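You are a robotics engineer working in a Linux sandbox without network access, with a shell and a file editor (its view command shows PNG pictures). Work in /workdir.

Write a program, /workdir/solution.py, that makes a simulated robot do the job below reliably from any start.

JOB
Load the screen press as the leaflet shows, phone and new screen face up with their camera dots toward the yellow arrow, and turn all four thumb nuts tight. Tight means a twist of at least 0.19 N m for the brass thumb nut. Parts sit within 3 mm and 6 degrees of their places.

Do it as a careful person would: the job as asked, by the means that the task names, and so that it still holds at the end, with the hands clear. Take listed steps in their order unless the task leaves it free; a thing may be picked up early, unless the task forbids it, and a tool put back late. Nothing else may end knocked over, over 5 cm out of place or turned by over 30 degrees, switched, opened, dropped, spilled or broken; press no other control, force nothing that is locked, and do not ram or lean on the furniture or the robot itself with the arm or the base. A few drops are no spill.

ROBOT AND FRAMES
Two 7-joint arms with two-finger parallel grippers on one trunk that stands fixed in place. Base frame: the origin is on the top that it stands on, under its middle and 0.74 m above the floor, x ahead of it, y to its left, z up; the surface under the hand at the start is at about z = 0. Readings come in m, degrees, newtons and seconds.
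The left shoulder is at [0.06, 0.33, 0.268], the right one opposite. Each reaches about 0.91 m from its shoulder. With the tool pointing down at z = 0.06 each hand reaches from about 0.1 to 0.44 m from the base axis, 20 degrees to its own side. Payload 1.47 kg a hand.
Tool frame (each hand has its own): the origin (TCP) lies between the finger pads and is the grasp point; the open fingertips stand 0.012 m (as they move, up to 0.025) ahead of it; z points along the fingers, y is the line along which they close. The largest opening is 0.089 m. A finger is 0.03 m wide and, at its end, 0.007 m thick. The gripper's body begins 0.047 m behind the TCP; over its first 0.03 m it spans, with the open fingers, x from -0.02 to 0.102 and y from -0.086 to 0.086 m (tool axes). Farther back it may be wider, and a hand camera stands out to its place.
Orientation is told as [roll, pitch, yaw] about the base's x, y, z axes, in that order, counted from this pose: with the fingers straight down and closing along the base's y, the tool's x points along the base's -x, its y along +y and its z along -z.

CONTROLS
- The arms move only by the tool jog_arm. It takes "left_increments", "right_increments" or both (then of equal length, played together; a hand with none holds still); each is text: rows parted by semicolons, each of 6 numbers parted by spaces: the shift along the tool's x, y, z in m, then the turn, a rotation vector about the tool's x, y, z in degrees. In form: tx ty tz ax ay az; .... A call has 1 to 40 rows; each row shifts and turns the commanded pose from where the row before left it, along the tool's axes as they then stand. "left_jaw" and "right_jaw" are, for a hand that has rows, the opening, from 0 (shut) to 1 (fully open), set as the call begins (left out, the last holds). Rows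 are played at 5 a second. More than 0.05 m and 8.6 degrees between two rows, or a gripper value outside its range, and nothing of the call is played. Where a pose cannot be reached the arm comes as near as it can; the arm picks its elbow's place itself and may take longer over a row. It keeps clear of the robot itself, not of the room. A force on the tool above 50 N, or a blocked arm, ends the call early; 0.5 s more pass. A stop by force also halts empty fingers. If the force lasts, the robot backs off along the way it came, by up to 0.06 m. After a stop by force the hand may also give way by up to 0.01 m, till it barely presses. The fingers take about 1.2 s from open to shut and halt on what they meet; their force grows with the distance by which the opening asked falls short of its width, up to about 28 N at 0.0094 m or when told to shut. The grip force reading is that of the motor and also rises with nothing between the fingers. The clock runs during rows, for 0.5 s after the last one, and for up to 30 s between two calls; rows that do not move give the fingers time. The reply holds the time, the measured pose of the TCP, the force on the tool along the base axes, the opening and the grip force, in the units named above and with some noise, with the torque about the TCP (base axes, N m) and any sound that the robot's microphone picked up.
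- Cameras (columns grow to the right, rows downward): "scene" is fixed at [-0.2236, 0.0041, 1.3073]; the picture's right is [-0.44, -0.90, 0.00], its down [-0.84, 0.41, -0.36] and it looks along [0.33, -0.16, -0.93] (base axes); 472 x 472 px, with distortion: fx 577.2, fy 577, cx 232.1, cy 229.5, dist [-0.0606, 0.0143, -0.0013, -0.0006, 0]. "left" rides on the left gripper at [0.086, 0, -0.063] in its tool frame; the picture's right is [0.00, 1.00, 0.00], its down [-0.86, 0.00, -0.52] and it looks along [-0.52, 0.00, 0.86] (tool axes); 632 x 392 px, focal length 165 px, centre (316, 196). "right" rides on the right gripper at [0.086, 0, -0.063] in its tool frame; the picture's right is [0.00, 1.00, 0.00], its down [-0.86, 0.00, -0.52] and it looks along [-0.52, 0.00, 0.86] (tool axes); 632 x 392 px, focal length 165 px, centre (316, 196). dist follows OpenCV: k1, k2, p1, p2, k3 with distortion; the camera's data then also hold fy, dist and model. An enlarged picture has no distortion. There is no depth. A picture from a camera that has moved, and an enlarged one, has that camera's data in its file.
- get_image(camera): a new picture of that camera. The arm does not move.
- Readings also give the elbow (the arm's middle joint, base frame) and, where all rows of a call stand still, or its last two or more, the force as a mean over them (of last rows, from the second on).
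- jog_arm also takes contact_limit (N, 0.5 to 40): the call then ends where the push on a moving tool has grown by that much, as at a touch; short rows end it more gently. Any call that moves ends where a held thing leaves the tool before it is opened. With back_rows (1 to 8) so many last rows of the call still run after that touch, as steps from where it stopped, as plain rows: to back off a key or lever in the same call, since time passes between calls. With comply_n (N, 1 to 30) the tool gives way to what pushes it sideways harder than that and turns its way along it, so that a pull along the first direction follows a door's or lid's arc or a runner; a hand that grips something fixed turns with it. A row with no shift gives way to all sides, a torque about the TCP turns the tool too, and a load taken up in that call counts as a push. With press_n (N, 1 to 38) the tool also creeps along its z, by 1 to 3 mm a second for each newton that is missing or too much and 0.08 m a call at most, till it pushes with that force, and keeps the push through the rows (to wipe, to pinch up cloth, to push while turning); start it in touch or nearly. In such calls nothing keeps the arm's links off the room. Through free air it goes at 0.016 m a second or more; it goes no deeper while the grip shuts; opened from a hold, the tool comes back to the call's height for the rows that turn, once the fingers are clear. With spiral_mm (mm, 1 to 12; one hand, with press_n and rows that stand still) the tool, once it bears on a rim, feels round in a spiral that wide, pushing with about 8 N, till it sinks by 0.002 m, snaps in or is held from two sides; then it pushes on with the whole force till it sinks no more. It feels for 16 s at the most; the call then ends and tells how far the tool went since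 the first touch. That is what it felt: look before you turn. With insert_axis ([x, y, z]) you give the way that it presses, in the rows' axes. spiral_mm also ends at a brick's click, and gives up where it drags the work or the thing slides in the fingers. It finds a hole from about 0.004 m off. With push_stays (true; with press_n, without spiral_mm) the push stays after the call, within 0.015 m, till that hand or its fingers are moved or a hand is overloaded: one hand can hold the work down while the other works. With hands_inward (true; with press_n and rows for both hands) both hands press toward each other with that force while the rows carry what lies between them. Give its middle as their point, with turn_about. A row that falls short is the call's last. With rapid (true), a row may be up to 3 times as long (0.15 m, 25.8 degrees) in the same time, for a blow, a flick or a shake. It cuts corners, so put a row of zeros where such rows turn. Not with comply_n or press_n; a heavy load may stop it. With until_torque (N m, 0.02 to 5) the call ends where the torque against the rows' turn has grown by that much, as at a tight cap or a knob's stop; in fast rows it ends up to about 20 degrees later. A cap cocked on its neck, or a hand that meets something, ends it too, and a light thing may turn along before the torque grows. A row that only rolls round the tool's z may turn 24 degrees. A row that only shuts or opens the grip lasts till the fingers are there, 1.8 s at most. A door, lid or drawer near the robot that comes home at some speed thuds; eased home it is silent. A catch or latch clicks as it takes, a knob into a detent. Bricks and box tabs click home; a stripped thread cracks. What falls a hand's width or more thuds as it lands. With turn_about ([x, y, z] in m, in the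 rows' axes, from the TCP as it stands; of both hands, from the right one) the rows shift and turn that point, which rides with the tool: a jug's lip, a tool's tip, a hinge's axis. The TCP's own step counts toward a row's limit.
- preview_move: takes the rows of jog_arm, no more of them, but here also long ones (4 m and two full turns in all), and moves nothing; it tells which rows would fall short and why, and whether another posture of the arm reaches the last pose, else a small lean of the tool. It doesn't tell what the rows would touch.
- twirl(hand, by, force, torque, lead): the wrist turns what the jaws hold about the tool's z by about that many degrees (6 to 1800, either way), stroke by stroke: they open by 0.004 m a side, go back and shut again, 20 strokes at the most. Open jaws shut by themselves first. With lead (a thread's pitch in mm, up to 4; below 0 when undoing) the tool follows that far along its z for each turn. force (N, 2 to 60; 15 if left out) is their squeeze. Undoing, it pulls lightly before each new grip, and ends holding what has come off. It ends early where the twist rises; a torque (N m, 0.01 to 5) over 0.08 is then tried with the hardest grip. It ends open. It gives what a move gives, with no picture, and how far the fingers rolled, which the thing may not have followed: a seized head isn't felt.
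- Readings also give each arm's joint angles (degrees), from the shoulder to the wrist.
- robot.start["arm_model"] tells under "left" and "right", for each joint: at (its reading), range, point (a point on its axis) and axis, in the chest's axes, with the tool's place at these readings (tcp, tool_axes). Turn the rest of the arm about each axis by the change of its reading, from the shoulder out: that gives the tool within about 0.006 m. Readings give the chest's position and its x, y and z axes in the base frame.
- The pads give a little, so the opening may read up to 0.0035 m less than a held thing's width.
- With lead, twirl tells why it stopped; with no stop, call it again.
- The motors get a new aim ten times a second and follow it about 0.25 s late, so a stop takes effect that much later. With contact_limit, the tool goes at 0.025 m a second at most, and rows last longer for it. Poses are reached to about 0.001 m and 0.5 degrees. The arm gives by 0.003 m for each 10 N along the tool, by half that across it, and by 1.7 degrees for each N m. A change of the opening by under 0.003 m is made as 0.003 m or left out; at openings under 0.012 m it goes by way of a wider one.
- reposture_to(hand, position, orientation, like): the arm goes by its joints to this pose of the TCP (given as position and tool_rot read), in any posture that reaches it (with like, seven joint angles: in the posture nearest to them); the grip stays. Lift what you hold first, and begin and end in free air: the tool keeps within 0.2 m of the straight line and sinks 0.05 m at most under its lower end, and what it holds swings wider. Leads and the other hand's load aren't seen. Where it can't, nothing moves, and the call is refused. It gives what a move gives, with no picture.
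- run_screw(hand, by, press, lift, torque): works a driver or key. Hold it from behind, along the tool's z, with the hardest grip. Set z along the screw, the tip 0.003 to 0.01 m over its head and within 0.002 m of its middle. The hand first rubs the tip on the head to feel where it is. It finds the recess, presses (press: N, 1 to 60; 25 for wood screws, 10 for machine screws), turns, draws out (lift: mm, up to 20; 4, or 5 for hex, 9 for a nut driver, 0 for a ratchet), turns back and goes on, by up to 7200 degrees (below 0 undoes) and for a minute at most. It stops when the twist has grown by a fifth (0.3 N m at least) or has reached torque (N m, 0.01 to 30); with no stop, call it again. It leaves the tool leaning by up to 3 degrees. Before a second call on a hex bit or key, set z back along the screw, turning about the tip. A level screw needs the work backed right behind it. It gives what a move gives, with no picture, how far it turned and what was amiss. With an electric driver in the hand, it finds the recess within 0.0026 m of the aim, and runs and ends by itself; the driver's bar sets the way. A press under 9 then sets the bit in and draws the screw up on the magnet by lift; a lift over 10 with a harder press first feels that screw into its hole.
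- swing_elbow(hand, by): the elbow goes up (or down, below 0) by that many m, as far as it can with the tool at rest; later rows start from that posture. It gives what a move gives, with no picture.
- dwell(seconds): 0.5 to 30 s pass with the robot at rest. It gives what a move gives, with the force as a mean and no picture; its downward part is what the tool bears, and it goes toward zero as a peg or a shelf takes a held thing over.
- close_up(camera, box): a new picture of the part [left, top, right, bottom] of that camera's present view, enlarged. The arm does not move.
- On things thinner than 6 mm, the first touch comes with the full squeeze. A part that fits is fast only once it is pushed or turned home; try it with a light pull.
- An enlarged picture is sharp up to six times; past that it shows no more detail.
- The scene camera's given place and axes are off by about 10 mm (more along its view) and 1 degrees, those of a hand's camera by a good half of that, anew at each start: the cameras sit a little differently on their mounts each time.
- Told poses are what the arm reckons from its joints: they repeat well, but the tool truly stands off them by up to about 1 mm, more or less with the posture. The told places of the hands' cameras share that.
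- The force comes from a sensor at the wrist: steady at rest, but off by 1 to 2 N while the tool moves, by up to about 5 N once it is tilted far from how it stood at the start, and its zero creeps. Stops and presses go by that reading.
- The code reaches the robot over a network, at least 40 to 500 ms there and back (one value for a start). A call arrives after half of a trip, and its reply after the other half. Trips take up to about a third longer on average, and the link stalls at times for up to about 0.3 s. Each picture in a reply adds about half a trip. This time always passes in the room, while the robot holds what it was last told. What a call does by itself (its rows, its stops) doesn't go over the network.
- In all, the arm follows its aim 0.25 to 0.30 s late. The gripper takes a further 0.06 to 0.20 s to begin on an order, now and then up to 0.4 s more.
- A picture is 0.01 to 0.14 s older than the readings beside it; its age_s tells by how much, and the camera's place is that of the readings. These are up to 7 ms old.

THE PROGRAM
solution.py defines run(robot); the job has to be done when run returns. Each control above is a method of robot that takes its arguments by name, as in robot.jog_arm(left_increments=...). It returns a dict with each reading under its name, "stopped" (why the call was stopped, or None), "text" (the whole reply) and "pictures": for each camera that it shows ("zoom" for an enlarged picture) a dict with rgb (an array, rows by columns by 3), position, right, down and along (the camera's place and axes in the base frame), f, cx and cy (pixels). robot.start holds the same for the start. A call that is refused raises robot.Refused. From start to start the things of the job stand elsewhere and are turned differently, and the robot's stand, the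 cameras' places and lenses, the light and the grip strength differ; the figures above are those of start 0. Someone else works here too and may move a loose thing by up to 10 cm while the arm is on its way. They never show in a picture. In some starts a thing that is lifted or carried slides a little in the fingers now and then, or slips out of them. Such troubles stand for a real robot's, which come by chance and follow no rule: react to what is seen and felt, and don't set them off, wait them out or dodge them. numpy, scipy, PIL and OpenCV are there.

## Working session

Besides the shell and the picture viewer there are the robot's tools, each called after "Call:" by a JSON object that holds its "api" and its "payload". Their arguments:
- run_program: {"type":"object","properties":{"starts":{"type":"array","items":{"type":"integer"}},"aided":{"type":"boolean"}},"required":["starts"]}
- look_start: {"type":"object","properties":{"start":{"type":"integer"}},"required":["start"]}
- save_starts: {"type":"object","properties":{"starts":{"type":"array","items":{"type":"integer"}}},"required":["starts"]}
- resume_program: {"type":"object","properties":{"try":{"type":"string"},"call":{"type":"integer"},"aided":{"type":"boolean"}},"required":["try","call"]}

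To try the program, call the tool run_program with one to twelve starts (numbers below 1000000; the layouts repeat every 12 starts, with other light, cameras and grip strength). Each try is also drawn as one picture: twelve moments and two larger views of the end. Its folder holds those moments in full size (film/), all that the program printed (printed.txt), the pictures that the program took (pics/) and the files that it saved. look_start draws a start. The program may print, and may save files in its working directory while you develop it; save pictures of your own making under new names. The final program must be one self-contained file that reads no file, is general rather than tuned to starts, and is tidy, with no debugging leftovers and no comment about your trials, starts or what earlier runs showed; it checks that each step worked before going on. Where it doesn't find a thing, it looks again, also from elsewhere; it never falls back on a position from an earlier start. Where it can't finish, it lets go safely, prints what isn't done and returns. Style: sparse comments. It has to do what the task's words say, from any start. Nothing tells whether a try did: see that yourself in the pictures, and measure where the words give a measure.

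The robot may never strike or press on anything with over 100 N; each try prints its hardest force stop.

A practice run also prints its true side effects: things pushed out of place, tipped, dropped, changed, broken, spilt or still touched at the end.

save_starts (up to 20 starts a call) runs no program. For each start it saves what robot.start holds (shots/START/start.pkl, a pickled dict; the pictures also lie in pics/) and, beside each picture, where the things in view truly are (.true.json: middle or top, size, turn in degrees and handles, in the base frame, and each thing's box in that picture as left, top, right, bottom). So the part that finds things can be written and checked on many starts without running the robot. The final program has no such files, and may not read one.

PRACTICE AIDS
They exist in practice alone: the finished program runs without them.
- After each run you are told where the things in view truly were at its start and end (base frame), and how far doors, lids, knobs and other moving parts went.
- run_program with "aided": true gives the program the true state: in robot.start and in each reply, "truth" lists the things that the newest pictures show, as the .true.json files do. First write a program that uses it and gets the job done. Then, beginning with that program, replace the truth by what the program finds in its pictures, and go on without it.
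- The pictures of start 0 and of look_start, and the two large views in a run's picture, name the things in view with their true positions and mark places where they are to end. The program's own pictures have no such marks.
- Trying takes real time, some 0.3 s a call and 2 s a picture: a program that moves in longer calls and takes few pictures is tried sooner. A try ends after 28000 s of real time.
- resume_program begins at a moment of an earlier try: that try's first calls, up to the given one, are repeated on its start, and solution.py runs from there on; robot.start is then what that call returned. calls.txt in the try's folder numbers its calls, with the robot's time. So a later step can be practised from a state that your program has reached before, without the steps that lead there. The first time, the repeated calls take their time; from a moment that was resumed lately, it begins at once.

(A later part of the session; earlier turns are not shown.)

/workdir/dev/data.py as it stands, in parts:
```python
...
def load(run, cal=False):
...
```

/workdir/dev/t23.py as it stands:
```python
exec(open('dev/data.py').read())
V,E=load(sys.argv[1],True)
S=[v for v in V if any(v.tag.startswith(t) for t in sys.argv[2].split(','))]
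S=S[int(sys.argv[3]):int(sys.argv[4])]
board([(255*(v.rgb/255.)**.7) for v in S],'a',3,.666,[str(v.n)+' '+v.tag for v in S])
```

```bash
cd /workdir; cat > dev/held.py <<'E'
import re,glob,sys,numpy as np
st={}
for f in sorted(glob.glob(f'runs/{sys.argv[1]}_start*/printed.txt')):
    kind=None;H=[]
    def flush():
        if len(H)>1:
            d=np.array([h[:3] for h in H]); dd=np.diff(d,axis=0)
            st.setdefault(kind,[]).append(np.r_[d[0],dd[0],d[-1]-d[0]])
            if np.abs(d-d[0]).max()>1.6 or np.abs(np.array(H)[:,3:6]).max()>2.5: print(f[14:16],kind,' | '.join('%.1f %.1f %.1f r%.1f m%.2f'%(*h[:3],h[4],h[6]) for h in H[:3]))
    for l in open(f):
        m=re.match(r'([a-z ]+) \[.*call',l)
        if m: flush(); kind=m.group(1); H=[]
        if l.startswith('   held'): H.append([float(x) for x in re.findall(r'-?\d+\.\d*',l)])
    flush()
np.set_printoptions(precision=1,suppress=True,linewidth=200)
for k,v in st.items(): print(k,len(v),'med',np.median(v,0),'sd',np.std(v,0))
E
python dev/held.py 030
```

```text
36 bed mat 1.0 1.1 -0.4 r0.2 m0.75 | -1.2 0.7 1.4 r-1.5 m0.61 | -1.3 1.0 1.8 r-0.3 m0.74
36 cushion pad -0.4 0.6 1.7 r-0.2 m0.75 | -1.3 1.0 3.4 r0.2 m0.81 | -1.8 1.0 3.5 r-0.5 m0.75
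36 cross bar -2.2 1.8 1.0 r1.0 m0.80 | -4.2 0.8 3.4 r-1.0 m0.90 | -2.3 1.0 2.8 r-0.5 m0.80
36 thumb nut 0.6 1.2 0.7 r5.4 m0.79 | 0.2 1.2 0.8 r2.8 m0.65 | 0.6 1.2 0.7 r5.6 m0.81
37 new screen -1.6 -0.5 0.6 r0.0 m0.92 | -2.1 -0.5 1.0 r-0.3 m0.86 | -2.0 0.4 2.5 r2.6 m0.68
37 cushion pad -1.3 -0.4 -0.8 r0.8 m0.79 | -2.3 -0.6 1.0 r0.3 m0.78 | -2.0 -0.6 0.8 r-0.4 m0.77
37 pressure plate 0.7 -0.6 -0.4 r-0.5 m0.64 | -1.8 -0.6 2.7 r0.4 m0.87 | -2.3 -0.6 2.9 r0.2 m0.87
37 pressure plate -0.8 -0.2 0.9 r-0.8 m0.39 | 1.0 0.2 0.3 r1.0 m0.36 | -1.1 0.4 -0.3 r-2.1 m0.37
37 cross bar -2.6 -0.4 0.1 r0.9 m0.74 | -0.9 -0.5 2.0 r-2.2 m0.70 | -2.9 -0.7 1.7 r-0.4 m0.78
38 bed mat -1.4 -0.2 -1.3 r0.9 m0.70 | -3.2 -0.8 -0.1 r-0.1 m0.66 | -2.1 -0.6 0.7 r-0.6 m0.70
38 cushion pad -2.6 -0.3 -0.8 r0.8 m0.82 | -3.7 -0.3 1.3 r0.8 m0.75
39 bed mat -0.2 -0.6 -2.0 r0.3 m0.82 | -1.9 -1.0 -0.3 r-1.8 m0.60 | -1.1 -0.6 0.2 r-1.0 m0.75
39 cushion pad -0.6 0.0 -0.5 r0.0 m0.82 | -1.5 -0.5 1.5 r-0.9 m0.82 | -1.4 -0.5 1.2 r-1.6 m0.77
39 pressure plate -0.6 -0.8 -0.9 r0.0 m0.83 | 1.3 -0.8 -0.6 r-0.8 m0.79 | 1.4 -0.8 -0.6 r-1.4 m0.83
39 cross bar -1.7 -0.7 -1.1 r-0.0 m0.77 | -3.1 -0.6 2.2 r-1.4 m0.75 | -1.8 -0.6 -0.1 r0.5 m0.78
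39 cross bar -1.9 -0.7 -0.9 r-0.8 m0.73 | -2.9 -0.4 2.0 r-1.3 m0.73 | -2.2 -0.6 0.3 r-0.1 m0.83
39 thumb nut -0.9 -0.8 -0.2 r-0.6 m0.85 | -1.1 -0.7 -0.3 r-2.8 m0.85
40 cushion pad 0.6 1.1 0.0 r0.2 m0.77 | -0.2 0.9 2.2 r-0.4 m0.70 | -0.2 0.9 1.9 r-1.1 m0.75
40 cross bar 0.2 0.4 -0.8 r-0.3 m0.70 | -1.9 0.7 3.2 r-1.3 m0.81 | 0.3 0.6 0.8 r0.3 m0.75
40 cross bar 0.4 0.5 -0.3 r1.0 m0.74 | -0.3 0.8 1.6 r-0.3 m0.80 | 0.6 0.5 0.0 r1.0 m0.70
41 cushion pad -1.4 0.0 -1.4 r-0.5 m0.77 | -2.9 -0.3 1.0 r0.3 m0.70 | -2.2 -0.4 -0.1 r-1.5 m0.60
41 pressure plate -0.9 -1.2 0.4 r0.3 m0.82 | -1.2 -1.2 0.8 r0.4 m0.84 | 1.4 -1.2 0.7 r-1.2 m0.83
41 cross bar -0.3 -1.4 1.3 r-0.8 m0.73 | -2.6 -1.0 4.8 r-1.4 m0.78 | -1.2 -1.0 3.1 r-0.7 m0.82
41 cross bar 1.0 -0.9 -0.4 r0.4 m0.77 | -1.1 -0.9 2.0 r-1.1 m0.86 | -0.6 -1.1 1.9 r-1.2 m0.79
42 bed mat 0.7 -0.1 -0.5 r0.0 m0.67 | -1.0 -0.4 0.9 r-1.8 m0.57 | 0.2 0.5 0.4 r1.6 m0.71
42 cushion pad -1.7 0.6 0.2 r0.5 m0.72 | -2.4 0.6 2.4 r-0.0 m0.75
43 red peg -1.7 -0.7 -0.1 r-0.2 m0.22 | 2.3 1.6 0.3 r-0.3 m0.51
43 cushion pad -0.0 0.8 2.5 r-1.0 m0.68 | -1.9 1.0 3.2 r0.5 m0.77 | 1.2 0.9 0.1 r1.2 m0.66
43 cross bar -2.7 1.4 -0.6 r1.5 m0.80 | -0.1 0.8 1.5 r-2.2 m0.72 | -3.0 1.0 1.0 r-0.4 m0.86
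43 cross bar -2.5 1.4 -0.7 r1.8 m0.75 | -3.5 0.9 2.9 r-1.8 m0.87 | -3.0 1.0 1.5 r-0.3 m0.78
44 cushion pad -0.6 1.2 0.3 r0.5 m0.74 | -1.2 0.7 2.2 r-0.1 m0.74 | -0.5 0.2 0.2 r1.2 m0.59
44 cross bar -1.3 1.2 0.6 r2.2 m0.70 | -1.6 1.0 3.0 r-0.6 m0.82 | -1.2 1.0 2.1 r-0.1 m0.81
44 cross bar -2.0 1.0 -1.3 r0.5 m0.65 | -3.9 1.0 1.1 r-1.0 m0.78 | -3.9 1.0 -0.1 r-0.6 m0.77
45 cushion pad -1.2 -0.3 0.5 r0.2 m0.73 | -3.3 -0.4 3.4 r0.6 m0.71 | -2.0 -0.7 3.4 r-1.5 m0.72
45 cross bar -1.6 -1.2 0.2 r0.8 m0.73 | -3.4 -0.8 5.1 r-0.6 m0.66 | -1.8 -0.9 2.8 r1.1 m0.72
45 cross bar -1.7 -1.1 0.0 r3.8 m0.73 | -2.9 -0.9 1.2 r-1.2 m0.74 | -2.6 -0.8 0.9 r-1.0 m0.82
46 cushion pad 0.9 -0.0 -1.4 r0.7 m0.73 | -0.6 0.2 1.2 r0.3 m0.71 | -0.8 0.1 1.0 r-0.2 m0.64
47 cushion pad -1.4 -0.1 -0.4 r0.7 m0.75 | -2.4 -0.3 1.6 r0.4 m0.76 | -1.2 -0.0 -0.5 r1.6 m0.71
47 pressure plate -0.2 -0.1 -0.0 r0.3 m0.81 | 1.8 -0.2 -0.2 r-0.6 m0.81 | -0.2 -0.1 0.1 r-0.0 m0.92
47 cross bar -0.8 0.1 -1.0 r0.9 m0.82 | -3.0 -0.2 1.9 r-0.9 m0.88 | -1.3 -0.1 0.7 r-0.8 m0.93
red peg 51 med [ 0.2 -0.3  0.1 -0.3 -0.   0.1 -0.2  0.   0. ] sd [0.8 0.8 0.2 0.7 0.6 0.2 0.7 0.6 0.3]
bed mat 12 med [-0.2 -0.2 -0.4 -0.9 -0.2  0.8 -0.4 -0.1  0.9] sd [0.8 0.8 0.6 1.  0.2 0.9 0.8 0.3 0.9]
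phone 12 med [ 0.2  0.  -0.2 -0.3  0.   0.4 -0.3 -0.   0.5] sd [0.4 0.2 0.4 0.3 0.1 0.3 0.3 0.1 0.4]
new screen 12 med [-1.2 -0.2  0.5 -0.4 -0.   0.4 -0.4 -0.   0.8] sd [1.  0.8 0.5 0.2 0.1 0.4 0.1 0.3 0.4]
cushion pad 12 med [-0.9  0.  -0.2 -1.  -0.1  2.  -0.8 -0.1  1.7] sd [1.  0.6 1.1 0.4 0.3 0.5 0.8 0.4 1.4]
pressure plate 11 med [ 0.1 -0.2 -0.1 -0.1 -0.   0.3 -0.1  0.   0.3] sd [0.8 0.8 0.4 1.3 0.1 0.9 1.  0.2 0.8]
white sleeve 40 med [-0.1 -0.1  0.2 -0.1  0.   0.1 -0.4  0.   0.3] sd [0.7 0.7 0.3 0.2 0.1 0.1 0.3 0.1 0.3]
cross bar 18 med [-1.6 -0.1 -0.2 -1.2  0.   2.4 -0.3  0.   1.4] sd [1.1 1.  0.8 1.3 0.4 1.  0.5 0.3 0.6]
thumb nut 35 med [ 0.1 -0.2 -0.3 -0.4  0.   0.4 -0.6  0.   0.4] sd [0.9 0.9 0.4 0.4 0.  0.3 0.4 0.1 0.4]
job token 6 med [ 0.4  0.2  0.1 -0.6  0.   0.3  0.2  0.1 -0.1] sd [0.4 0.3 0.3 0.2 0.1 0.1 0.8 0.2 0.5]
```

```bash
cd /workdir; sed -n 245,262p runs/030_start41/printed.txt | cut -c1-200; grep -m1 -n "no room" runs/030_start41/printed.txt | cut -c1-400; for s in 36 37 39 40 41 43 44 45 47; do echo $s; grep -E -A1 "^  seated" runs/030_start$s/printed.txt | grep -B1 twirl | grep -v '^--' | sed -e 's/fingers rolled//; s/strokes//' | cut -c1-135 | paste - - | sed 's/  */ /g'; done
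```

```text
refused right [ 18.   2.  18. 137. 158. -64. -41.] [ -39.   29.  136.  158.  159.  -54. -153.] [ 0.08  -0.202  0.125] it found no way there; nothing moved
refused right [-11.  16.  78. 148. 158. -60. -95.] [ -39.   29.  136.  158.  159.  -54. -153.] [ 0.08  -0.202  0.125] it found no way there; nothing moved
refused right [-11.  16.  78. 148. 158. -60. -95.] [ -25.   22.  107.  153.  158.  -57. -124.] [ 0.112 -0.215  0.112] it found no way there; nothing moved
refused right [-11.  16.  78. 148. 158. -60. -95.] [ -18.   19.   93.  150.  158.  -58. -110.] [ 0.135 -0.224  0.109] it found no way there; nothing moved
refused right [ -39.   18.   96.  141.  154.  -71. -106.] [ -39.   29.  136.  158.  159.  -54. -153.] [ 0.08  -0.202  0.125] it found no way there; nothing moved
refused right [ -39.   18.   96.  141.  154.  -71. -106.] [ -39.   23.  116.  150.  156.  -63. -129.] [ 0.147 -0.209  0.142] it found no way there; nothing moved
refused right [ -36.   25.  106.  146.  152.  -69. -113.] [ -39.   23.  116.  150.  156.  -63. -129.] [ 0.147 -0.209  0.142] it found no way there; nothing moved
refused right [ -36.   25.  106.  146.  152.  -69. -113.] [ -37.   24.  111.  148.  154.  -66. -121.] [ 0.165 -0.215  0.148] it found no way there; nothing moved
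TROUBLE the right arm is refused its way
thumb nut [ 0.08  -0.217  0.006] 0.83 call 882
refused right [ -21.   21.   73.  120.  156.  -56. -134.] [ -13.   25.  111.  151.  158.  -59. -152.] [ 0.08  -0.192  0.125] it found no way there; nothing moved
refused right [ -17.   26.   94.  136.  154.  -59. -138.] [ -13.   25.  111.  151.  158.  -59. -152.] [ 0.08  -0.192  0.125] it found no way there; nothing moved
refused right [ -14.   30.  104.  144.  152.  -61. -140.] [ -13.   25.  111.  151.  158.  -59. -152.] [ 0.08  -0.192  0.125] it found no way there; nothing moved
TROUBLE the right arm is refused its way
thumb nut [ 0.08  -0.217  0.006] 0.83 call 891
refused right [  15.  -26.  -40.  132.  163.  -69. -102.] [ -28.   26.  112.  151.  162.  -57. -139.] [ 0.092 -0.195  0.125] it found no way there; nothing moved
refused right [   2.    0.   28.  142.  162.  -63. -120.] [ -28.   26.  112.  151.  162.  -57. -139.] [ 0.092 -0.195  0.125] it found no way there; nothing moved
refused right [ -14.   13.   70.  146.  162.  -60. -129.] [ -28.   26.  112.  151.  162.  -57. -139.] [ 0.092 -0.195  0.125] it found no way there; nothing moved
202:   twirl [ 0.1857 -0.2226  0.0809] [ 52. -14. -10. 159. 177. -35. 174.] ['fingers rolled: 3.0', 'strokes: 3', 'stopped: the arm has no room for the strokes'] [ 0.29 -0.11  0.02]
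36
 seated 43 [ 101. -24. -48. 160. 153. -39. -146.]	 twirl [ 0.1866 -0.2209 0.0782] [ 71. -15. -25. 159. 169. -34. -28.] [': 1040.0', ': 7'] [-0.09 0.06 -0.01]
 seated -179 [-57. 27. 100. 148. 140. -44. 73.]	 twirl [ 0.2762 -0.221 0.0813] [-65. 1. 94. 144. 176. -35. 153.] [': 1020.0', ': 7'] [-0.09 0. -0.01]
 seated -69 [-27. 17. 96. 145. 154. -40. -20.]	 twirl [ 0.1862 -0.124 0.0831] [-40. 4. 100. 145. 174. -36. 136.] [': 1080.0', ': 7'] [-0.13 0.04 -0.01]
 seated 170 [-15. 22. 71. 134. 147. -43. 94.]	 twirl [ 0.2768 -0.1229 0.0812] [ 16. 12. 32. 132. 171. -39. 148.] [': 980.0', ': 6'] [-0.18 0.03 -0.02]
37
 seated 110 [ 86. -20. -34. 160. 160. -37. 139.]	 twirl [ 0.1865 -0.2218 0.081 ] [ 49. -14. -6. 159. 176. -34. 146.] [': 450.0', ': 8'] [-0.01 0.07 0.02]
 seated -7 [-56. 31. 100. 148. 137. -47. -95.]	 twirl [ 0.2779 -0.2215 0.0827] [-57. 3. 84. 144. 176. -36. 167.] [': 686.0', ': 10'] [0. 0.13 0.02]
 seated -10 [-27. 18. 97. 146. 152. -40. -78.]	 twirl [ 0.1862 -0.1242 0.082 ] [-27. 18. 96. 146. 152. -40. 102.] [': 1080.0', ': 7'] [0.05 0.11 0.02]
 seated -38 [-20. 26. 77. 134. 144. -45. -60.]	 twirl [ 0.2762 -0.1235 0.0818] [ 14. 10. 34. 133. 170. -38. 93.] [': 1080.0', ': 7'] [0.06 0.01 0.01]
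39
 seated -98 [ 88. -19. -37. 160. 161. -37. -14.]	 twirl [ 0.1869 -0.2215 0.081 ] [ 79. -17. -31. 159. 166. -36. -22.] ['head pan, tilt: [-24.2, 62.5]', ': 900.0', ': 6'] [-0.08 -0.0
 seated 39 [ 68. 33. 1. 96. -1. 51. 108.]	 twirl [ 0.2775 -0.2211 0.0821] [ 42. 38. 33. 94. -25. 56. -58.] ['head pan, tilt: [-24.2, 62.5]', 'stops so far: 1, the hardest
 seated -150 [ 70. 12. 5. 127. -1. 40. -74.]	 twirl [ 0.1867 -0.1232 0.0805] [ 12. 29. 65. 126. -37. 47. -169.] ['head pan, tilt: [-24.2, 62.5]', 'stops so far: 1, the 
 seated -152 [ 62. 18. 2. 120. -1. 43. -87.]	 twirl [ 0.277 -0.1227 0.0824] [ 9. 33. 60. 118. -38. 50. -172.] ['head pan, tilt: [-24.2, 62.5]', 'stops so far: 1, the 
40
 seated 37 [ 96. -21. -43. 160. 157. -38. -143.]	 twirl [ 0.1867 -0.2209 0.0804] [ 69. -15. -22. 159. 169. -35. -30.] ['head pan, tilt: [-24.6, 64.4]', ': 1030.0', ': 7'] [ 0.07 0.
41
 seated 116 [ 91. -20. -40. 160. 159. -38. 134.]	 twirl [ 0.1867 -0.2214 0.0809] [ 52. -14. -10. 159. 176. -35. 150.] [': 460.0', ': 8'] [ 0.27 -0.06 -0.02]
 seated -98 [-56. 28. 99. 148. 138. -45. -4.]	 twirl [ 0.278 -0.2203 0.0828] [-47. 2. 75. 143. 176. -36. 174.] [': 201.0', ': 7', 'stopped: the arm has no room for the stroke
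 seated 44 [ -27. 19. 97. 146. 150. -40. -131.]	 twirl [ 0.1903 -0.1201 0.0799] [-10. 4. 71. 143. 174. -36. 176.] [': 310.0', ': 2', 'stopped: the grip shut on nothing'] [ 0.41 
 seated 155 [-17. 23. 73. 134. 147. -44. 105.]	 twirl [ 0.2788 -0.1234 0.0798] [-25. 47. 90. 139. 121. -59. 11.] [': 60.0', ': 1', 'stopped: the grip shut on nothing'] [ 0.43 -
43
 seated -101 [ 80. -17. -31. 159. 165. -36. -16.]	 twirl [ 0.1869 -0.2212 0.0825] [ 79. -16. -31. 159. 166. -36. -28.] ['head pan, tilt: [-25.2, 65.8]', ': 890.0', ': 6'] [-0.07 -0.0
 seated -7 [-55. 30. 100. 148. 136. -46. -93.]	 twirl [ 0.2767 -0.2209 0.0816] [-42. 2. 71. 144. 176. -36. 175.] ['head pan, tilt: [-25.2, 65.8]', ': 292.0', ': 7', 'stopped: t
 seated -12 [-26. 19. 96. 145. 151. -40. -75.]	 twirl [ 0.1874 -0.1229 0.0801] [-25. 14. 92. 145. 158. -38. 98.] ['head pan, tilt: [-25.2, 65.8]', ': 1080.0', ': 7'] [-0.11 -0.
 seated -42 [-19. 24. 77. 136. 143. -44. -53.]	 twirl [ 0.2768 -0.1231 0.0783] [ 17. 11. 31. 133. 169. -38. 100.] ['head pan, tilt: [-25.2, 65.8]', ': 1080.0', ': 7'] [-0.1 -0.
44
 seated -2 [ 92. -16. -41. 159. 161. -35. -108.]	 twirl [ 0.1875 -0.2207 0.0741] [ 113. -27. -56. 161. 145. -40. -114.] [': 674.0', ': 9'] [-0.2 0.02 -0.01]
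 seated -37 [-54. 30. 98. 148. 137. -46. -65.]	 twirl [ 0.2779 -0.2212 0.0782] [-30. 3. 58. 143. 176. -36. 175.] [': 622.0', ': 9'] [-0.21 0. 0. ]
 seated 147 [-29. 16. 98. 146. 154. -39. 122.]	 twirl [ 0.1871 -0.1229 0.0823] [-22. 2. 83. 144. 175. -36. 148.] [': 950.0', ': 6'] [-0.2 0.08 0. ]
45
 seated -98 [ 87. -19. -37. 160. 161. -37. -15.]	 twirl [ 0.1876 -0.2201 0.082 ] [ 81. -16. -32. 159. 164. -36. -28.] [': 890.0', ': 6'] [-0.01 0.05 0.02]
 seated -110 [-56. 29. 99. 148. 138. -46. 6.]	 twirl [ 0.2777 -0.2206 0.083 ] [-65. 2. 94. 144. 175. -36. 144.] [': 1080.0', ': 7'] [-0.07 0.01 0.01]
 seated 41 [ -29. 18. 99. 146. 151. -40. -128.]	 twirl [ 0.1876 -0.1231 0.0817] [-24. 34. 100. 149. 133. -48. 74.] [': 1080.0', ': 7'] [-0.04 -0.09 0.01]
 seated -50 [-21. 24. 78. 136. 144. -44. -47.]	 twirl [ 0.2773 -0.1229 0.0821] [ 17. 10. 31. 133. 170. -38. 106.] [': 1080.0', ': 7'] [-0.09 -0.1 0.01]
47
 seated -99 [ 88. -19. -37. 159. 161. -37. -14.]	 twirl [ 0.1874 -0.2197 0.0827] [ 81. -16. -32. 159. 165. -36. -28.] [': 890.0', ': 6'] [-0.22 0.19 0.01]
 seated -8 [-56. 30. 100. 148. 137. -47. -94.]	 twirl [ 0.2775 -0.2196 0.0842] [-57. 28. 100. 148. 139. -45. 84.] [': 1080.0', ': 7'] [-0.22 0.24 0.02]
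```

```bash
cd /workdir; cat > dev/endtruth.py <<'E'
import pickle,glob,sys,numpy as np
for d in sorted(glob.glob(f'runs/{sys.argv[1]}_start*')):
    K=pickle.load(open(d+'/views.pkl','rb'))
    T=[k['truth'] for k in K if k['truth']]
    print(d[-2:],len(K),len(T), [t['name'] for t in T[-1]][:30] if T else None)
    break
print(T[-1][:2])
E
python dev/endtruth.py 030; grep -h "check" runs/030_start{39,44,45,47}/printed.txt | awk '{printf "%s; ", $0} NR%11==0{print ""}' | sed 's/  */ /g; s/check//g; s/t [0-9.]*//g'; ls runs/030_start39/film runs/030_start39/pics | head -30; tail -n 5 runs/030_start39/printed.txt | cut -c1-300
```

```text
36 196 194 ['blue bed mat', 'purple phone body', 'new glass screen', 'yellow cushion pad', 'silver pressure plate', 'red stop peg', 'white spacer sleeve', 'red stop peg', 'white spacer sleeve', 'red stop peg', 'white spacer sleeve', 'red stop peg', 'white spacer sleeve', 'green cross bar', 'green cross bar', 'orange job token']
[{'name': 'blue bed mat', 'centre': [0.231, -0.171, 0.018], 'size': [0.058, 0.124, 0.003], 'yaw': -90.0, 'tilt': 0, 'foot_top_z': [0.016, 0.019]}, {'name': 'purple phone body', 'centre': [0.232, -0.172, 0.023], 'size': [0.058, 0.124, 0.008], 'yaw': -89.0, 'tilt': 0, 'foot_top_z': [0.019, 0.027]}]
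  [-0.6 0.9 -0.1] 0.69 ;  [-0.7 -0.9 -0.1] 0.71 ;  [ 0.3 0.6 -0.1] 0.55 ;  [ 0.7 0.4 -0.2] 0.61 ;  [-0.5 -0.8 0.2] 0.87 ;  [0.4 0.3 0. ] 0.95 ;  [-0.9 -1. 0. ] 0.86 ;  [ 0.1 -0.8 0.3] 0.79 ;  [-0.5 -0.7 0.3] 0.9 ;  [ 0.8 -0.1 0.1] 0.74 ;  [-0.8 0. 0.1] 0.79 ; 
  [-0.3 0.1 0.3] 0.74 ;  [-0.1 -0.7 0.2] 0.71 ;  [-0.6 0.3 -0.3] 0.67 ;  [ 0.7 -1. -0.4] 0.71 ;  [ 0.3 0.5 -0.3] 0.44 ;  [-0.2 -0.4 0.3] 0.54 ;  [ 0.2 -0.2 -0.2] 0.42 ;  [ 0.2 -0.3 -0.1] 0.51 ;  [-0.4 0.2 0.2] 0.68 ;  [-0.2 -0.5 -0.1] 0.62 ;  [-0.7 0. -0.1] 0.64 ; 
  [-0.9 -0.6 -0.1] 0.59 ;  [-0.1 0.4 -0.2] 0.64 ;  [0.9 1.3 0. ] 0.88 ;  [0.4 0.6 0.5] 0.9 ;  [ 0.1 1.4 -0.4] 0.84 ;  [0.6 1.2 0.9] 0.78 ;  [0.9 1. 0.6] 0.86 ;  [0. 0.9 0.3] 0.68 ;  [ 0.2 -0.2 0.3] 0.72 ;  [-0.9 0.1 0.2] 0.75 ;  [-0.2 -0.2 0.4] 0.71 ; 
  [-0.4 -0.2 -0.3] 0.6 ;  [ 0.1 -1.5 -0.3] 0.61 ;  [-0.3 0.2 -0.1] 0.41 ;  [-2.6 -1.7 0.8] 0.67 ;  [ 0.1 -0.6 0.3] 0.42 ;  [ 0.1 1.1 -0.1] 0.69 ;  [-0.3 0. -0.1] 0.61 ;  [ 0.8 0.8 -0.1] 0.58 ;  [-0.3 -0.4 -0.1] 0.61 ;  [ 0.2 -1.6 -0.2] 0.88 ;  [-0. 0.5 0.2] 0.9 ; 
  [ 0.3 -0.4 -0.2] 0.86 ;  [-0.6 0.2 0.3] 0.73 ;  [ 0.7 -0.9 0.4] 0.81 ;  [-0.6 -0.3 0.2] 0.73 ;  [-0.5 0.1 0.4] 0.65 ;  [-0.2 -0.7 0.2] 0.69 ;  [-0.9 -1.1 0.4] 0.73 ;  [ 0.9 -0.1 -0.3] 0.65 ;  [ 0.1 -0.1 -0.3] 0.6 ;  [-0.8 -0.1 -0.4] 0.45 ;  [ 0.3 -1.7 0.3] 0.55 ; 
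  [-0.2 -0.5 0.2] 0.46 ;  [ 0.3 -0.5 0.3] 0.37 ;  [-0.5 -0.1 0.2] 0.9 ;  [-1. 1.1 -0.2] 0.69 ;  [-1.1 -0.9 -0.2] 0.72 ;  [ 0.2 0.7 -0.1] 0.55 ;  [ 0.9 0.1 -0.2] 0.51 ;  [ 1.1 0.9 -0. ] 0.86 ;  [-0.7 0. 0.4] 0.89 ;  [ 0.1 0.8 -0.2] 0.91 ;  [1.7 1.2 0.6] 0.86 ; 
  [ 0.3 0.1 -0. ] 0.94 ;  [-0.2 1.1 0.2] 0.7 ;  [ 0.7 -0.6 0.1] 0.79 ;  [ 0.6 -0.3 0.3] 0.76 ;  [-0.5 1. 0.3] 0.76 ;  [ 0.4 -1.2 -0.2] 0.74 ;  [ 0.1 -0.6 -0.2] 0.73 ;  [-0.6 0.6 -0.3] 0.52 ;  [0.4 0.7 0.3] 0.55 ; runs/030_start39/film:
00_0s.png
01_49s.png
02_117s.png
03_198s.png
04_317s.png
05_486s.png
06_765s.png
07_942s.png
08_1211s.png
09_1500s.png
10_1896s.png
11_2339s.png

runs/030_start39/pics:
000_left.json
000_left.png
000_right.json
000_right.png
000_scene.json
000_scene.png
004_zoom.json
004_zoom.png
006_zoom.json
006_zoom.png
008_zoom.json
008_zoom.png
011_zoom.json
011_zoom.png
013_zoom.json
   held [-0.46  0.03  0.84] [0.  0.7 0. ] 0.88 0.0255
   held [-0.52  0.04  0.83] [-0.   0.4 -0. ] 0.87 0.0255
   lower [-0.55 -0.19 -0.24] [ 0.3 -0.1 -0. ]
  seated -11 [ 74.  18.   4. 129.  -2.  34.  70.]
  check [-0.4  0.2  0.2] 0.68 t 2335.9
```

```bash
cd /workdir; cat > dev/endtruth.py <<'E'
import pickle,glob,sys,numpy as np
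for d in sorted(glob.glob(f'runs/{sys.argv[1]}_start*')):
    K=pickle.load(open(d+'/views.pkl','rb'))
    T=[k['truth'] for k in K if k['truth']]
    last={}
    for t in T:
        for x in t:
            if x['name'].split()[-1] in ('mat','body','screen','pad','plate') or 'press ' in x['name']+' ': last[x['name']]=x
    print(d[-2:],' | '.join('%s %.0f %.0f y%.0f'%(k.split()[-1],x['centre'][0]*1e3,x['centre'][1]*1e3,(x['yaw']+45)%90-45) for k,x in sorted(last.items(),key=lambda kv:kv[1]['centre'][2])))
print({x['name'] for t in T for x in t})
E
python dev/endtruth.py 030; grep -h calibrated runs/030_start*/printed.txt | cut -c1-120 | sed 's/  */ /g' | awk '{print $2,$10,$11,$12,$13,$14,$15}' | paste - -
```

```text
36 mat 231 -171 y0 | body 232 -172 y1 | screen 230 -172 y1 | pad 230 -171 y0 | plate 230 -171 y1
37 mat 233 -173 y0 | body 233 -172 y1 | screen 232 -173 y0 | pad 233 -172 y0 | plate 233 -172 y1
38 plate 192 -498 y-1 | mat 231 -173 y-1 | pad 311 -420 y-11 | body 231 -173 y0 | screen 232 -173 y0
39 mat 231 -173 y0 | body 233 -173 y0 | screen 231 -173 y-4 | pad 232 -174 y-4 | plate 232 -174 y-4
40 mat 232 -171 y0 | body 231 -172 y0 | screen 234 -171 y0 | pad 233 -170 y0 | plate 233 -171 y0
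41 mat 252 -197 y-5 | body 251 -197 y-5 | screen 253 -199 y-6 | pad 252 -200 y-5 | plate 253 -200 y-5
42 plate 196 -479 y2 | mat 232 -172 y0 | body 233 -171 y0 | pad 356 -368 y11 | screen 232 -171 y0
43 mat 232 -171 y0 | body 232 -171 y0 | screen 233 -171 y-1 | pad 234 -172 y0 | plate 234 -172 y0
44 mat 233 -171 y0 | body 232 -171 y0 | screen 232 -174 y-3 | pad 233 -174 y-3 | plate 232 -175 y-3
45 mat 232 -173 y0 | body 232 -172 y0 | screen 233 -173 y-2 | pad 231 -173 y-2 | plate 232 -174 y-2
46 mat 231 -173 y0 | body 230 -173 y0 | screen 232 -173 y0 | pad 232 -173 y0 | plate 230 -173 y0
47 mat 233 -170 y1 | body 230 -171 y1 | screen 232 -174 y-1 | pad 234 -173 y-1 | plate 232 -174 y-1
{'blue bed mat', 'new glass screen', 'purple phone body', 'yellow cushion pad', 'white spacer sleeve', 'orange job token', 'green cross bar', 'red stop peg', 'silver pressure plate'}
left 0.15] [ 0.231 -0.1726 0.016 ]	right 0.04] [ 0.2313 -0.1711 0.016 ]
left ] [ 0.2325 -0.1716 0.016 ]	right 0.02 -0.23] [ 0.233 -0.1724 0.016
left -0.47] [ 0.2322 -0.1718 0.016 ]	right 0.09 -0.21] [ 0.2327 -0.1728 0.016
left [ 0.2323 -0.1717 0.016 ] 0.01	right [ 0.2323 -0.1728 0.016 ] 0.17
left 0.66 -0.06] [ 0.2321 -0.172 0.016	right -0.35 -0.32] [ 0.2322 -0.171 0.016
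left [ 0.2321 -0.1719 0.016 ] 0.06	right 0.06] [ 0.2325 -0.1724 0.016 ]
left 0.05] [ 0.232 -0.1717 0.016 ]	right [ 0.2324 -0.1707 0.016 ] 0.01
left [ 0.232 -0.1722 0.016 ] 0.17	right -0.63 0.3 ] [ 0.2316 -0.1708
left 0.2 ] [ 0.2319 -0.1719 0.016	right [ 0.2324 -0.171 0.016 ] 0.03
left [ 0.2323 -0.1716 0.016 ] 0.09	right 0.02 0.66] [ 0.2334 -0.1719 0.016
left 0.46] [ 0.2325 -0.172 0.016 ]	right 0.19] [ 0.2312 -0.1727 0.016 ]
left 0.22] [ 0.2314 -0.1712 0.016 ]	right -0.01 -0.2 ] [ 0.2328 -0.1709
```

```bash
cd /workdir; cat > dev/seq.py <<'E'
import pickle,glob,sys,numpy as np
for s in sys.argv[2:]:
    K=pickle.load(open(f'runs/{sys.argv[1]}_start{s}/views.pkl','rb')); last={}
    for k in K:
        for x in k['truth'] or []:
            n=x['name'].split()[-1]
            if n in ('mat','body','screen','pad','plate') and abs(x['centre'][1]+.172)<.04 and x['centre'][2]<.05:
                v=np.array([x['centre'][0]*1e3,x['centre'][1]*1e3,(x['yaw']+45)%90-45])
                if n not in last or np.abs(v-last[n]).max()>1.1: print(s,k['call'],k['tag'],'>',n,v,x['centre'][2]); last[n]=v
E
python dev/seq.py 030 39 44 45 47 41 | grep -v -E "> (mat|body) \[23[0-3]" 
```

```text
39 261 check bed mat > mat [ 231. -173.    0.] 0.018
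39 298 check phone > body [ 232. -172.    0.] 0.023
39 342 check new screen > screen [ 231. -173.    0.] 0.028
39 383 check cushion pad > pad [ 232. -173.    0.] 0.031
39 427 check pressure plate > plate [ 231. -173.    0.] 0.037
39 468 carried white sleeve > screen [ 231. -171.    0.] 0.028
39 480 check white sleeve > screen [ 232. -169.   -1.] 0.028
39 480 check white sleeve > pad [ 232. -170.   -2.] 0.031
39 480 check white sleeve > plate [ 232. -169.   -2.] 0.037
39 585 check white sleeve > screen [ 232. -173.   -4.] 0.028
39 585 check white sleeve > pad [ 232. -174.   -4.] 0.031
39 585 check white sleeve > plate [ 232. -174.   -4.] 0.037
44 266 check bed mat > mat [ 233. -171.    0.] 0.018
44 303 check phone > body [ 232. -172.    0.] 0.023
44 349 check new screen > screen [ 232. -171.    0.] 0.028
44 394 check cushion pad > pad [ 233. -171.    0.] 0.031
44 435 check pressure plate > plate [ 232. -171.    0.] 0.037
44 634 check white sleeve > screen [ 232. -174.   -3.] 0.028
44 634 check white sleeve > pad [ 233. -174.   -3.] 0.031
44 634 check white sleeve > plate [ 232. -175.   -3.] 0.037
45 270 check bed mat > mat [ 232. -173.    0.] 0.018
45 304 check phone > body [ 232. -172.    0.] 0.023
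45 348 check new screen > screen [ 232. -172.    0.] 0.028
45 393 check cushion pad > pad [ 231. -171.    0.] 0.031
45 437 check pressure plate > plate [ 232. -173.    0.] 0.037
45 582 check white sleeve > screen [ 233. -175.   -2.] 0.028
45 582 check white sleeve > pad [ 231. -174.   -2.] 0.031
45 582 check white sleeve > plate [ 232. -175.   -2.] 0.037
45 664 check cross bar > screen [ 233. -173.   -2.] 0.028
47 244 check bed mat > mat [ 233. -171.    0.] 0.018
47 285 check phone > body [ 231. -172.    0.] 0.023
47 331 check new screen > screen [ 232. -171.    0.] 0.028
47 376 check cushion pad > pad [ 234. -171.    0.] 0.031
47 416 check pressure plate > plate [ 233. -171.    0.] 0.037
47 571 check white sleeve > screen [ 232. -173.   -2.] 0.028
47 571 check white sleeve > pad [ 233. -173.   -2.] 0.031
47 571 check white sleeve > plate [ 232. -174.   -2.] 0.037
41 290 check bed mat > mat [ 232. -172.    0.] 0.018
41 327 check phone > body [ 232. -172.    0.] 0.023
41 372 check new screen > screen [ 232. -172.    0.] 0.028
41 413 check cushion pad > pad [ 231. -173.    0.] 0.031
41 456 check pressure plate > plate [ 231. -172.    0.] 0.037
41 930 hover thumb nut > mat [ 252. -197.   -5.] 0.018
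41 930 hover thumb nut > body [ 251. -197.   -5.] 0.023
41 930 hover thumb nut > screen [ 253. -199.   -5.] 0.028
41 930 hover thumb nut > pad [ 252. -200.   -5.] 0.031
41 930 hover thumb nut > plate [ 253. -200.   -5.] 0.037
```

```bash
cd /workdir/runs; for s in 39 44 45 47; do echo == $s; awk '/^white sleeve/{p=1} /^cross bar/{p=0} p' 030_start$s/printed.txt | grep -E "^white|near|lower|spiral|seated" | sed 's/  */ /g; s/it sank.*//' | cut -c1-60 | awk '/^white/{printf "\n%s", $NF; next} /near/{printf " near %s %s",$2,$3; next} {printf " |%s",$0}'; echo; done
```

```text
== 39

427 near -45 0 | lower [-0.19 0.19 30.69] [ 0.1 0.1 -0.2] | spiral [-0.29 1.09 3.39] [-0.4 0.3 5.5]  | lower [0.31 0.13 2.89] [-0.2 0. 0.4] | spiral [ 0.61 -0.67 -3.51] [-0.5 0.8 7.7]  | seated 7 [ 93. -13. -42. 162. 159. -28. -118.]
480 near -60 0 | lower [-0.02 -0.16 46.8 ] [-0.2 0.1 -0.1] | spiral [-1.82 1.54 -1.6 ] [-2. 2.8 3.8]  | seated 89 [-47. 22. 87. 149. 141. -36. 164.]
517 near -60 0 | lower [-0.38 -0.09 -0.01] [ 0.6 0. -0.3] | seated 90 [ 72. 16. 2. 129. -1. 35. 165.]
553 near 15 0 | lower [ 0.19 -0.36 4.41] [0. 0.3 0.5] | spiral [ 0.09 -0.96 -0.89] [-0.1 -0.3 7.7]  | seated 6 [ 62. 22. 2. 120. -2. 39. 72.]
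== 44

435 near -75 0 | lower [ 0. -0.84 0.1 ] [0.2 0.2 0.5] | seated 103 [ 87. -10. -40. 160. 166. -29. 136.]
476 near 180 0 | lower [-1.05 -0.15 46.84] [-0.1 -0.1 -0.1] | spiral [ 0.35 -1.55 -0.76] [ 0.3 -0.2 4.7]  | seated 94 [-45. 20. 82. 147. 146. -36. 152.]
516 near 90 0 | lower [-0.02 -0.7 31.42] [ 0.4 0.2 -0.2] | spiral [-0.22 -1.7 -1.48] [-0.3 2.8 8.2]  | seated 91 [ 71. 16. 3. 129. -2. 34. 166.]
557 near 15 0
596 near -75 0 | lower [ 0.28 -0.78 37.27] [-0.1 -1.9 -0.2] | spiral [ 0.18 -2.68 -0.93] [-0.9 -0.7 6.4]  | seated 104 [ -9. 22. 63. 136. 146. -37. 156.]
== 45

437 near 45 0 | lower [ 0.08 0.09 46.64] [-0.4 -0. -0.1] | spiral [-1.32 0.79 -0.56] [-1.6 1.5 3.9]  | seated 101 [ 85. -10. -39. 160. 166. -29. 139.]
472 near 180 0 | lower [ 0.16 -0.47 46.55] [-0.2 -0.1 -0.2] | spiral [-1.04 1.63 -0.45] [-1. 1.4 4.3]  | seated -89 [-44. 22. 86. 148. 140. -38. -16.]
508 near -165 0 | lower [ 0.2 0.31 46.71] [ 0.1 -0. 0. ] | spiral [-1.2 0.11 -0.59] [-0.6 0.5 5.2]  | seated -89 [-14. 17. 84. 148. 148. -34. 5.]
542 near -165 0 | lower [ 0.44 -0.03 46.4 ] [-0. 0.1 0.1] | spiral [-0.76 -0.43 -0.4 ] [-0.8 0.6 5.2]  | seated -171 [-10. 24. 66. 136. 143. -39. 75.]
== 47

416 near 105 0 | lower [-0.33 0.02 17.92] [-0.6 -0.8 0.2] | spiral [-1.13 0.12 0.12] [-0.6 0.1 5.9]  | seated -76 [ 90. -12. -41. 160. 163. -29. -38.]
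452 near -150 0 | lower [ 0.11 -0.31 47.59] [-0.3 -0.3 0. ] | spiral [ 0.51 -2.21 -0.51] [-0.3 -1.4 4.7]  | seated 88 [-45. 19. 83. 147. 146. -36. 158.]
489 near -30 0 | lower [-0.19 -0.67 31.49] [-0.1 0.1 -0.1] | spiral [-0.39 -0.77 -1.31] [-0.9 2.1 6.4]  | seated 93 [ 70. 16. 4. 128. -2. 35. 168.]
531 near 15 0 | lower [0.11 0.23 3.41] [-0. -1. -0.1] | spiral [-1.59 0.63 -1.09] [-0.3 1.3 6.9]  | seated -173 [ 59. 20. 6. 123. -4. 35. -104.]
```

```bash
cd /workdir; cat > dev/lower.py <<'E'
import re,glob,sys,numpy as np
st={}
for f in sorted(glob.glob(f'runs/{sys.argv[1]}_start*/printed.txt')):
    for l in open(f):
        m=re.match(r'([a-z ]+) \[.*call',l)
        if m: kind=m.group(1)
        if l.startswith('   lower') or l.startswith('   spiral'): st.setdefault(kind,[]).append(l[3]+re.findall(r'-?\d+\.\d*',l)[2][:4].rstrip('.'))
for k,v in st.items(): print(k,' '.join(v).replace(' s','>').replace('l',''))
E
python dev/lower.py 030; python dev/t23.py 030_start42 'gripped cush,lifted cush,gripped cross,lifted cross,lost,gripped new,lifted new,carried new' 0 6
```

```text
red peg 9.11>-0.9 -0.8 -0.2 0.73>0.13 0.05 -0.4 0.04 0.43 10.1>0 11.0>1.13 0.39 -0.3 8.36>-0.7 0.02 -0.3 -0.1 9.77>-0.3 1.44>0.84 0.14 -0.0 9.32>-0.7 8.6>0.2 5.68>-0.5 0.28 10.5>0.2 0.3 -0.0 0.04 8.65>-2.2 -0.1 -0.0 -0.3 10.0>-0.1 -0.3 11.0>0.87 -0.3 -0.2 -0.6 -0.1 0.63>0.33 0.12 2.02>0.52 8.37>-0.5 0.11 0.38 0.46 -0.1 0.31
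bed mat 1.22 1.59 0.96 1.87 1.21 1.81 3.19 1.58 1.08 0.67 1.23 0.98
phone -0.0 0.18 -0.2 -0.2 -0.3 -0.0 -0.0 -0.2 -0.3 0.01 0.04 0.2
new screen 0.6 2.43 1.4 1.05 0.74 1.4 0.05 0.27 0.97 0.35 0.73 1.01
cushion pad 1.53 0.34 0.62 0.82 0.29 0.79 0.16 2.01 0.96 0.92
pressure plate -0.2 2.73 2.73 2.33 2.23 2.03 -0.3 0.16 0.62 -0.1 -0.1 0.04 0.37 -0.8 0.6
white sleeve -0.4 47.3>-0.6 0.07 -0.3 46.8>-0.8 47.3>-1.7 0.1 -0.1 30.6>3.39 2.89>-3.5 46.8>-1.6 -0.0 4.41>-0.8 47.3>-0.4 46.9>-0.8 31.4>-0.2 0.37 25.4>-1.0 -0.5 13.6>-0.9 30.3>-1.6 -0.3 47.0>-1.1 -0.6 -0.3 0.1 46.8>-0.7 31.4>-1.4 37.2>-0.9 46.6>-0.5 46.5>-0.4 46.7>-0.5 46.4>-0.4 46.8>-0.4 17.9>0.12 47.5>-0.5 31.4>-1.3 3.41>-1.0
cross bar 22.7>-0.0 -1.0 22.1>6.27 22.0>-0.4 5.48>-0.7 19.9>-1.4 -1.0 4.71>-1.0 20.9>-0.5 7.36>-0.4 21.0>-0.5 4.3>-1.7 20.2>-0.0 22.9>0.01 -0.8 23.2>1.49 4.13>-0.9 6.05>-0.5 21.0>-0.3
thumb nut 8.2>-1.8 8.61>-1.0 8.74>-0.8 7.51>-5.3 7.87>-1.3 -0.1 -0.0 0.12 -0.3 -0.1 -1.3 -0.4 -0.3 -0.5 7.47>-0.8 -1.7 -1.2 8.52>-0.7 8.48>-1.0 7.91>-1.9 8.06>-2.3 6.39>-10 7.52>-3.9 10.6>0.21 7.92>-0.4 -0.0 0.45 2.46>-0.2 9.05>-0.3 -0.2
job token -0.4 0.48 -0.2 -0.9 -0.1 0.59>-0.1
```

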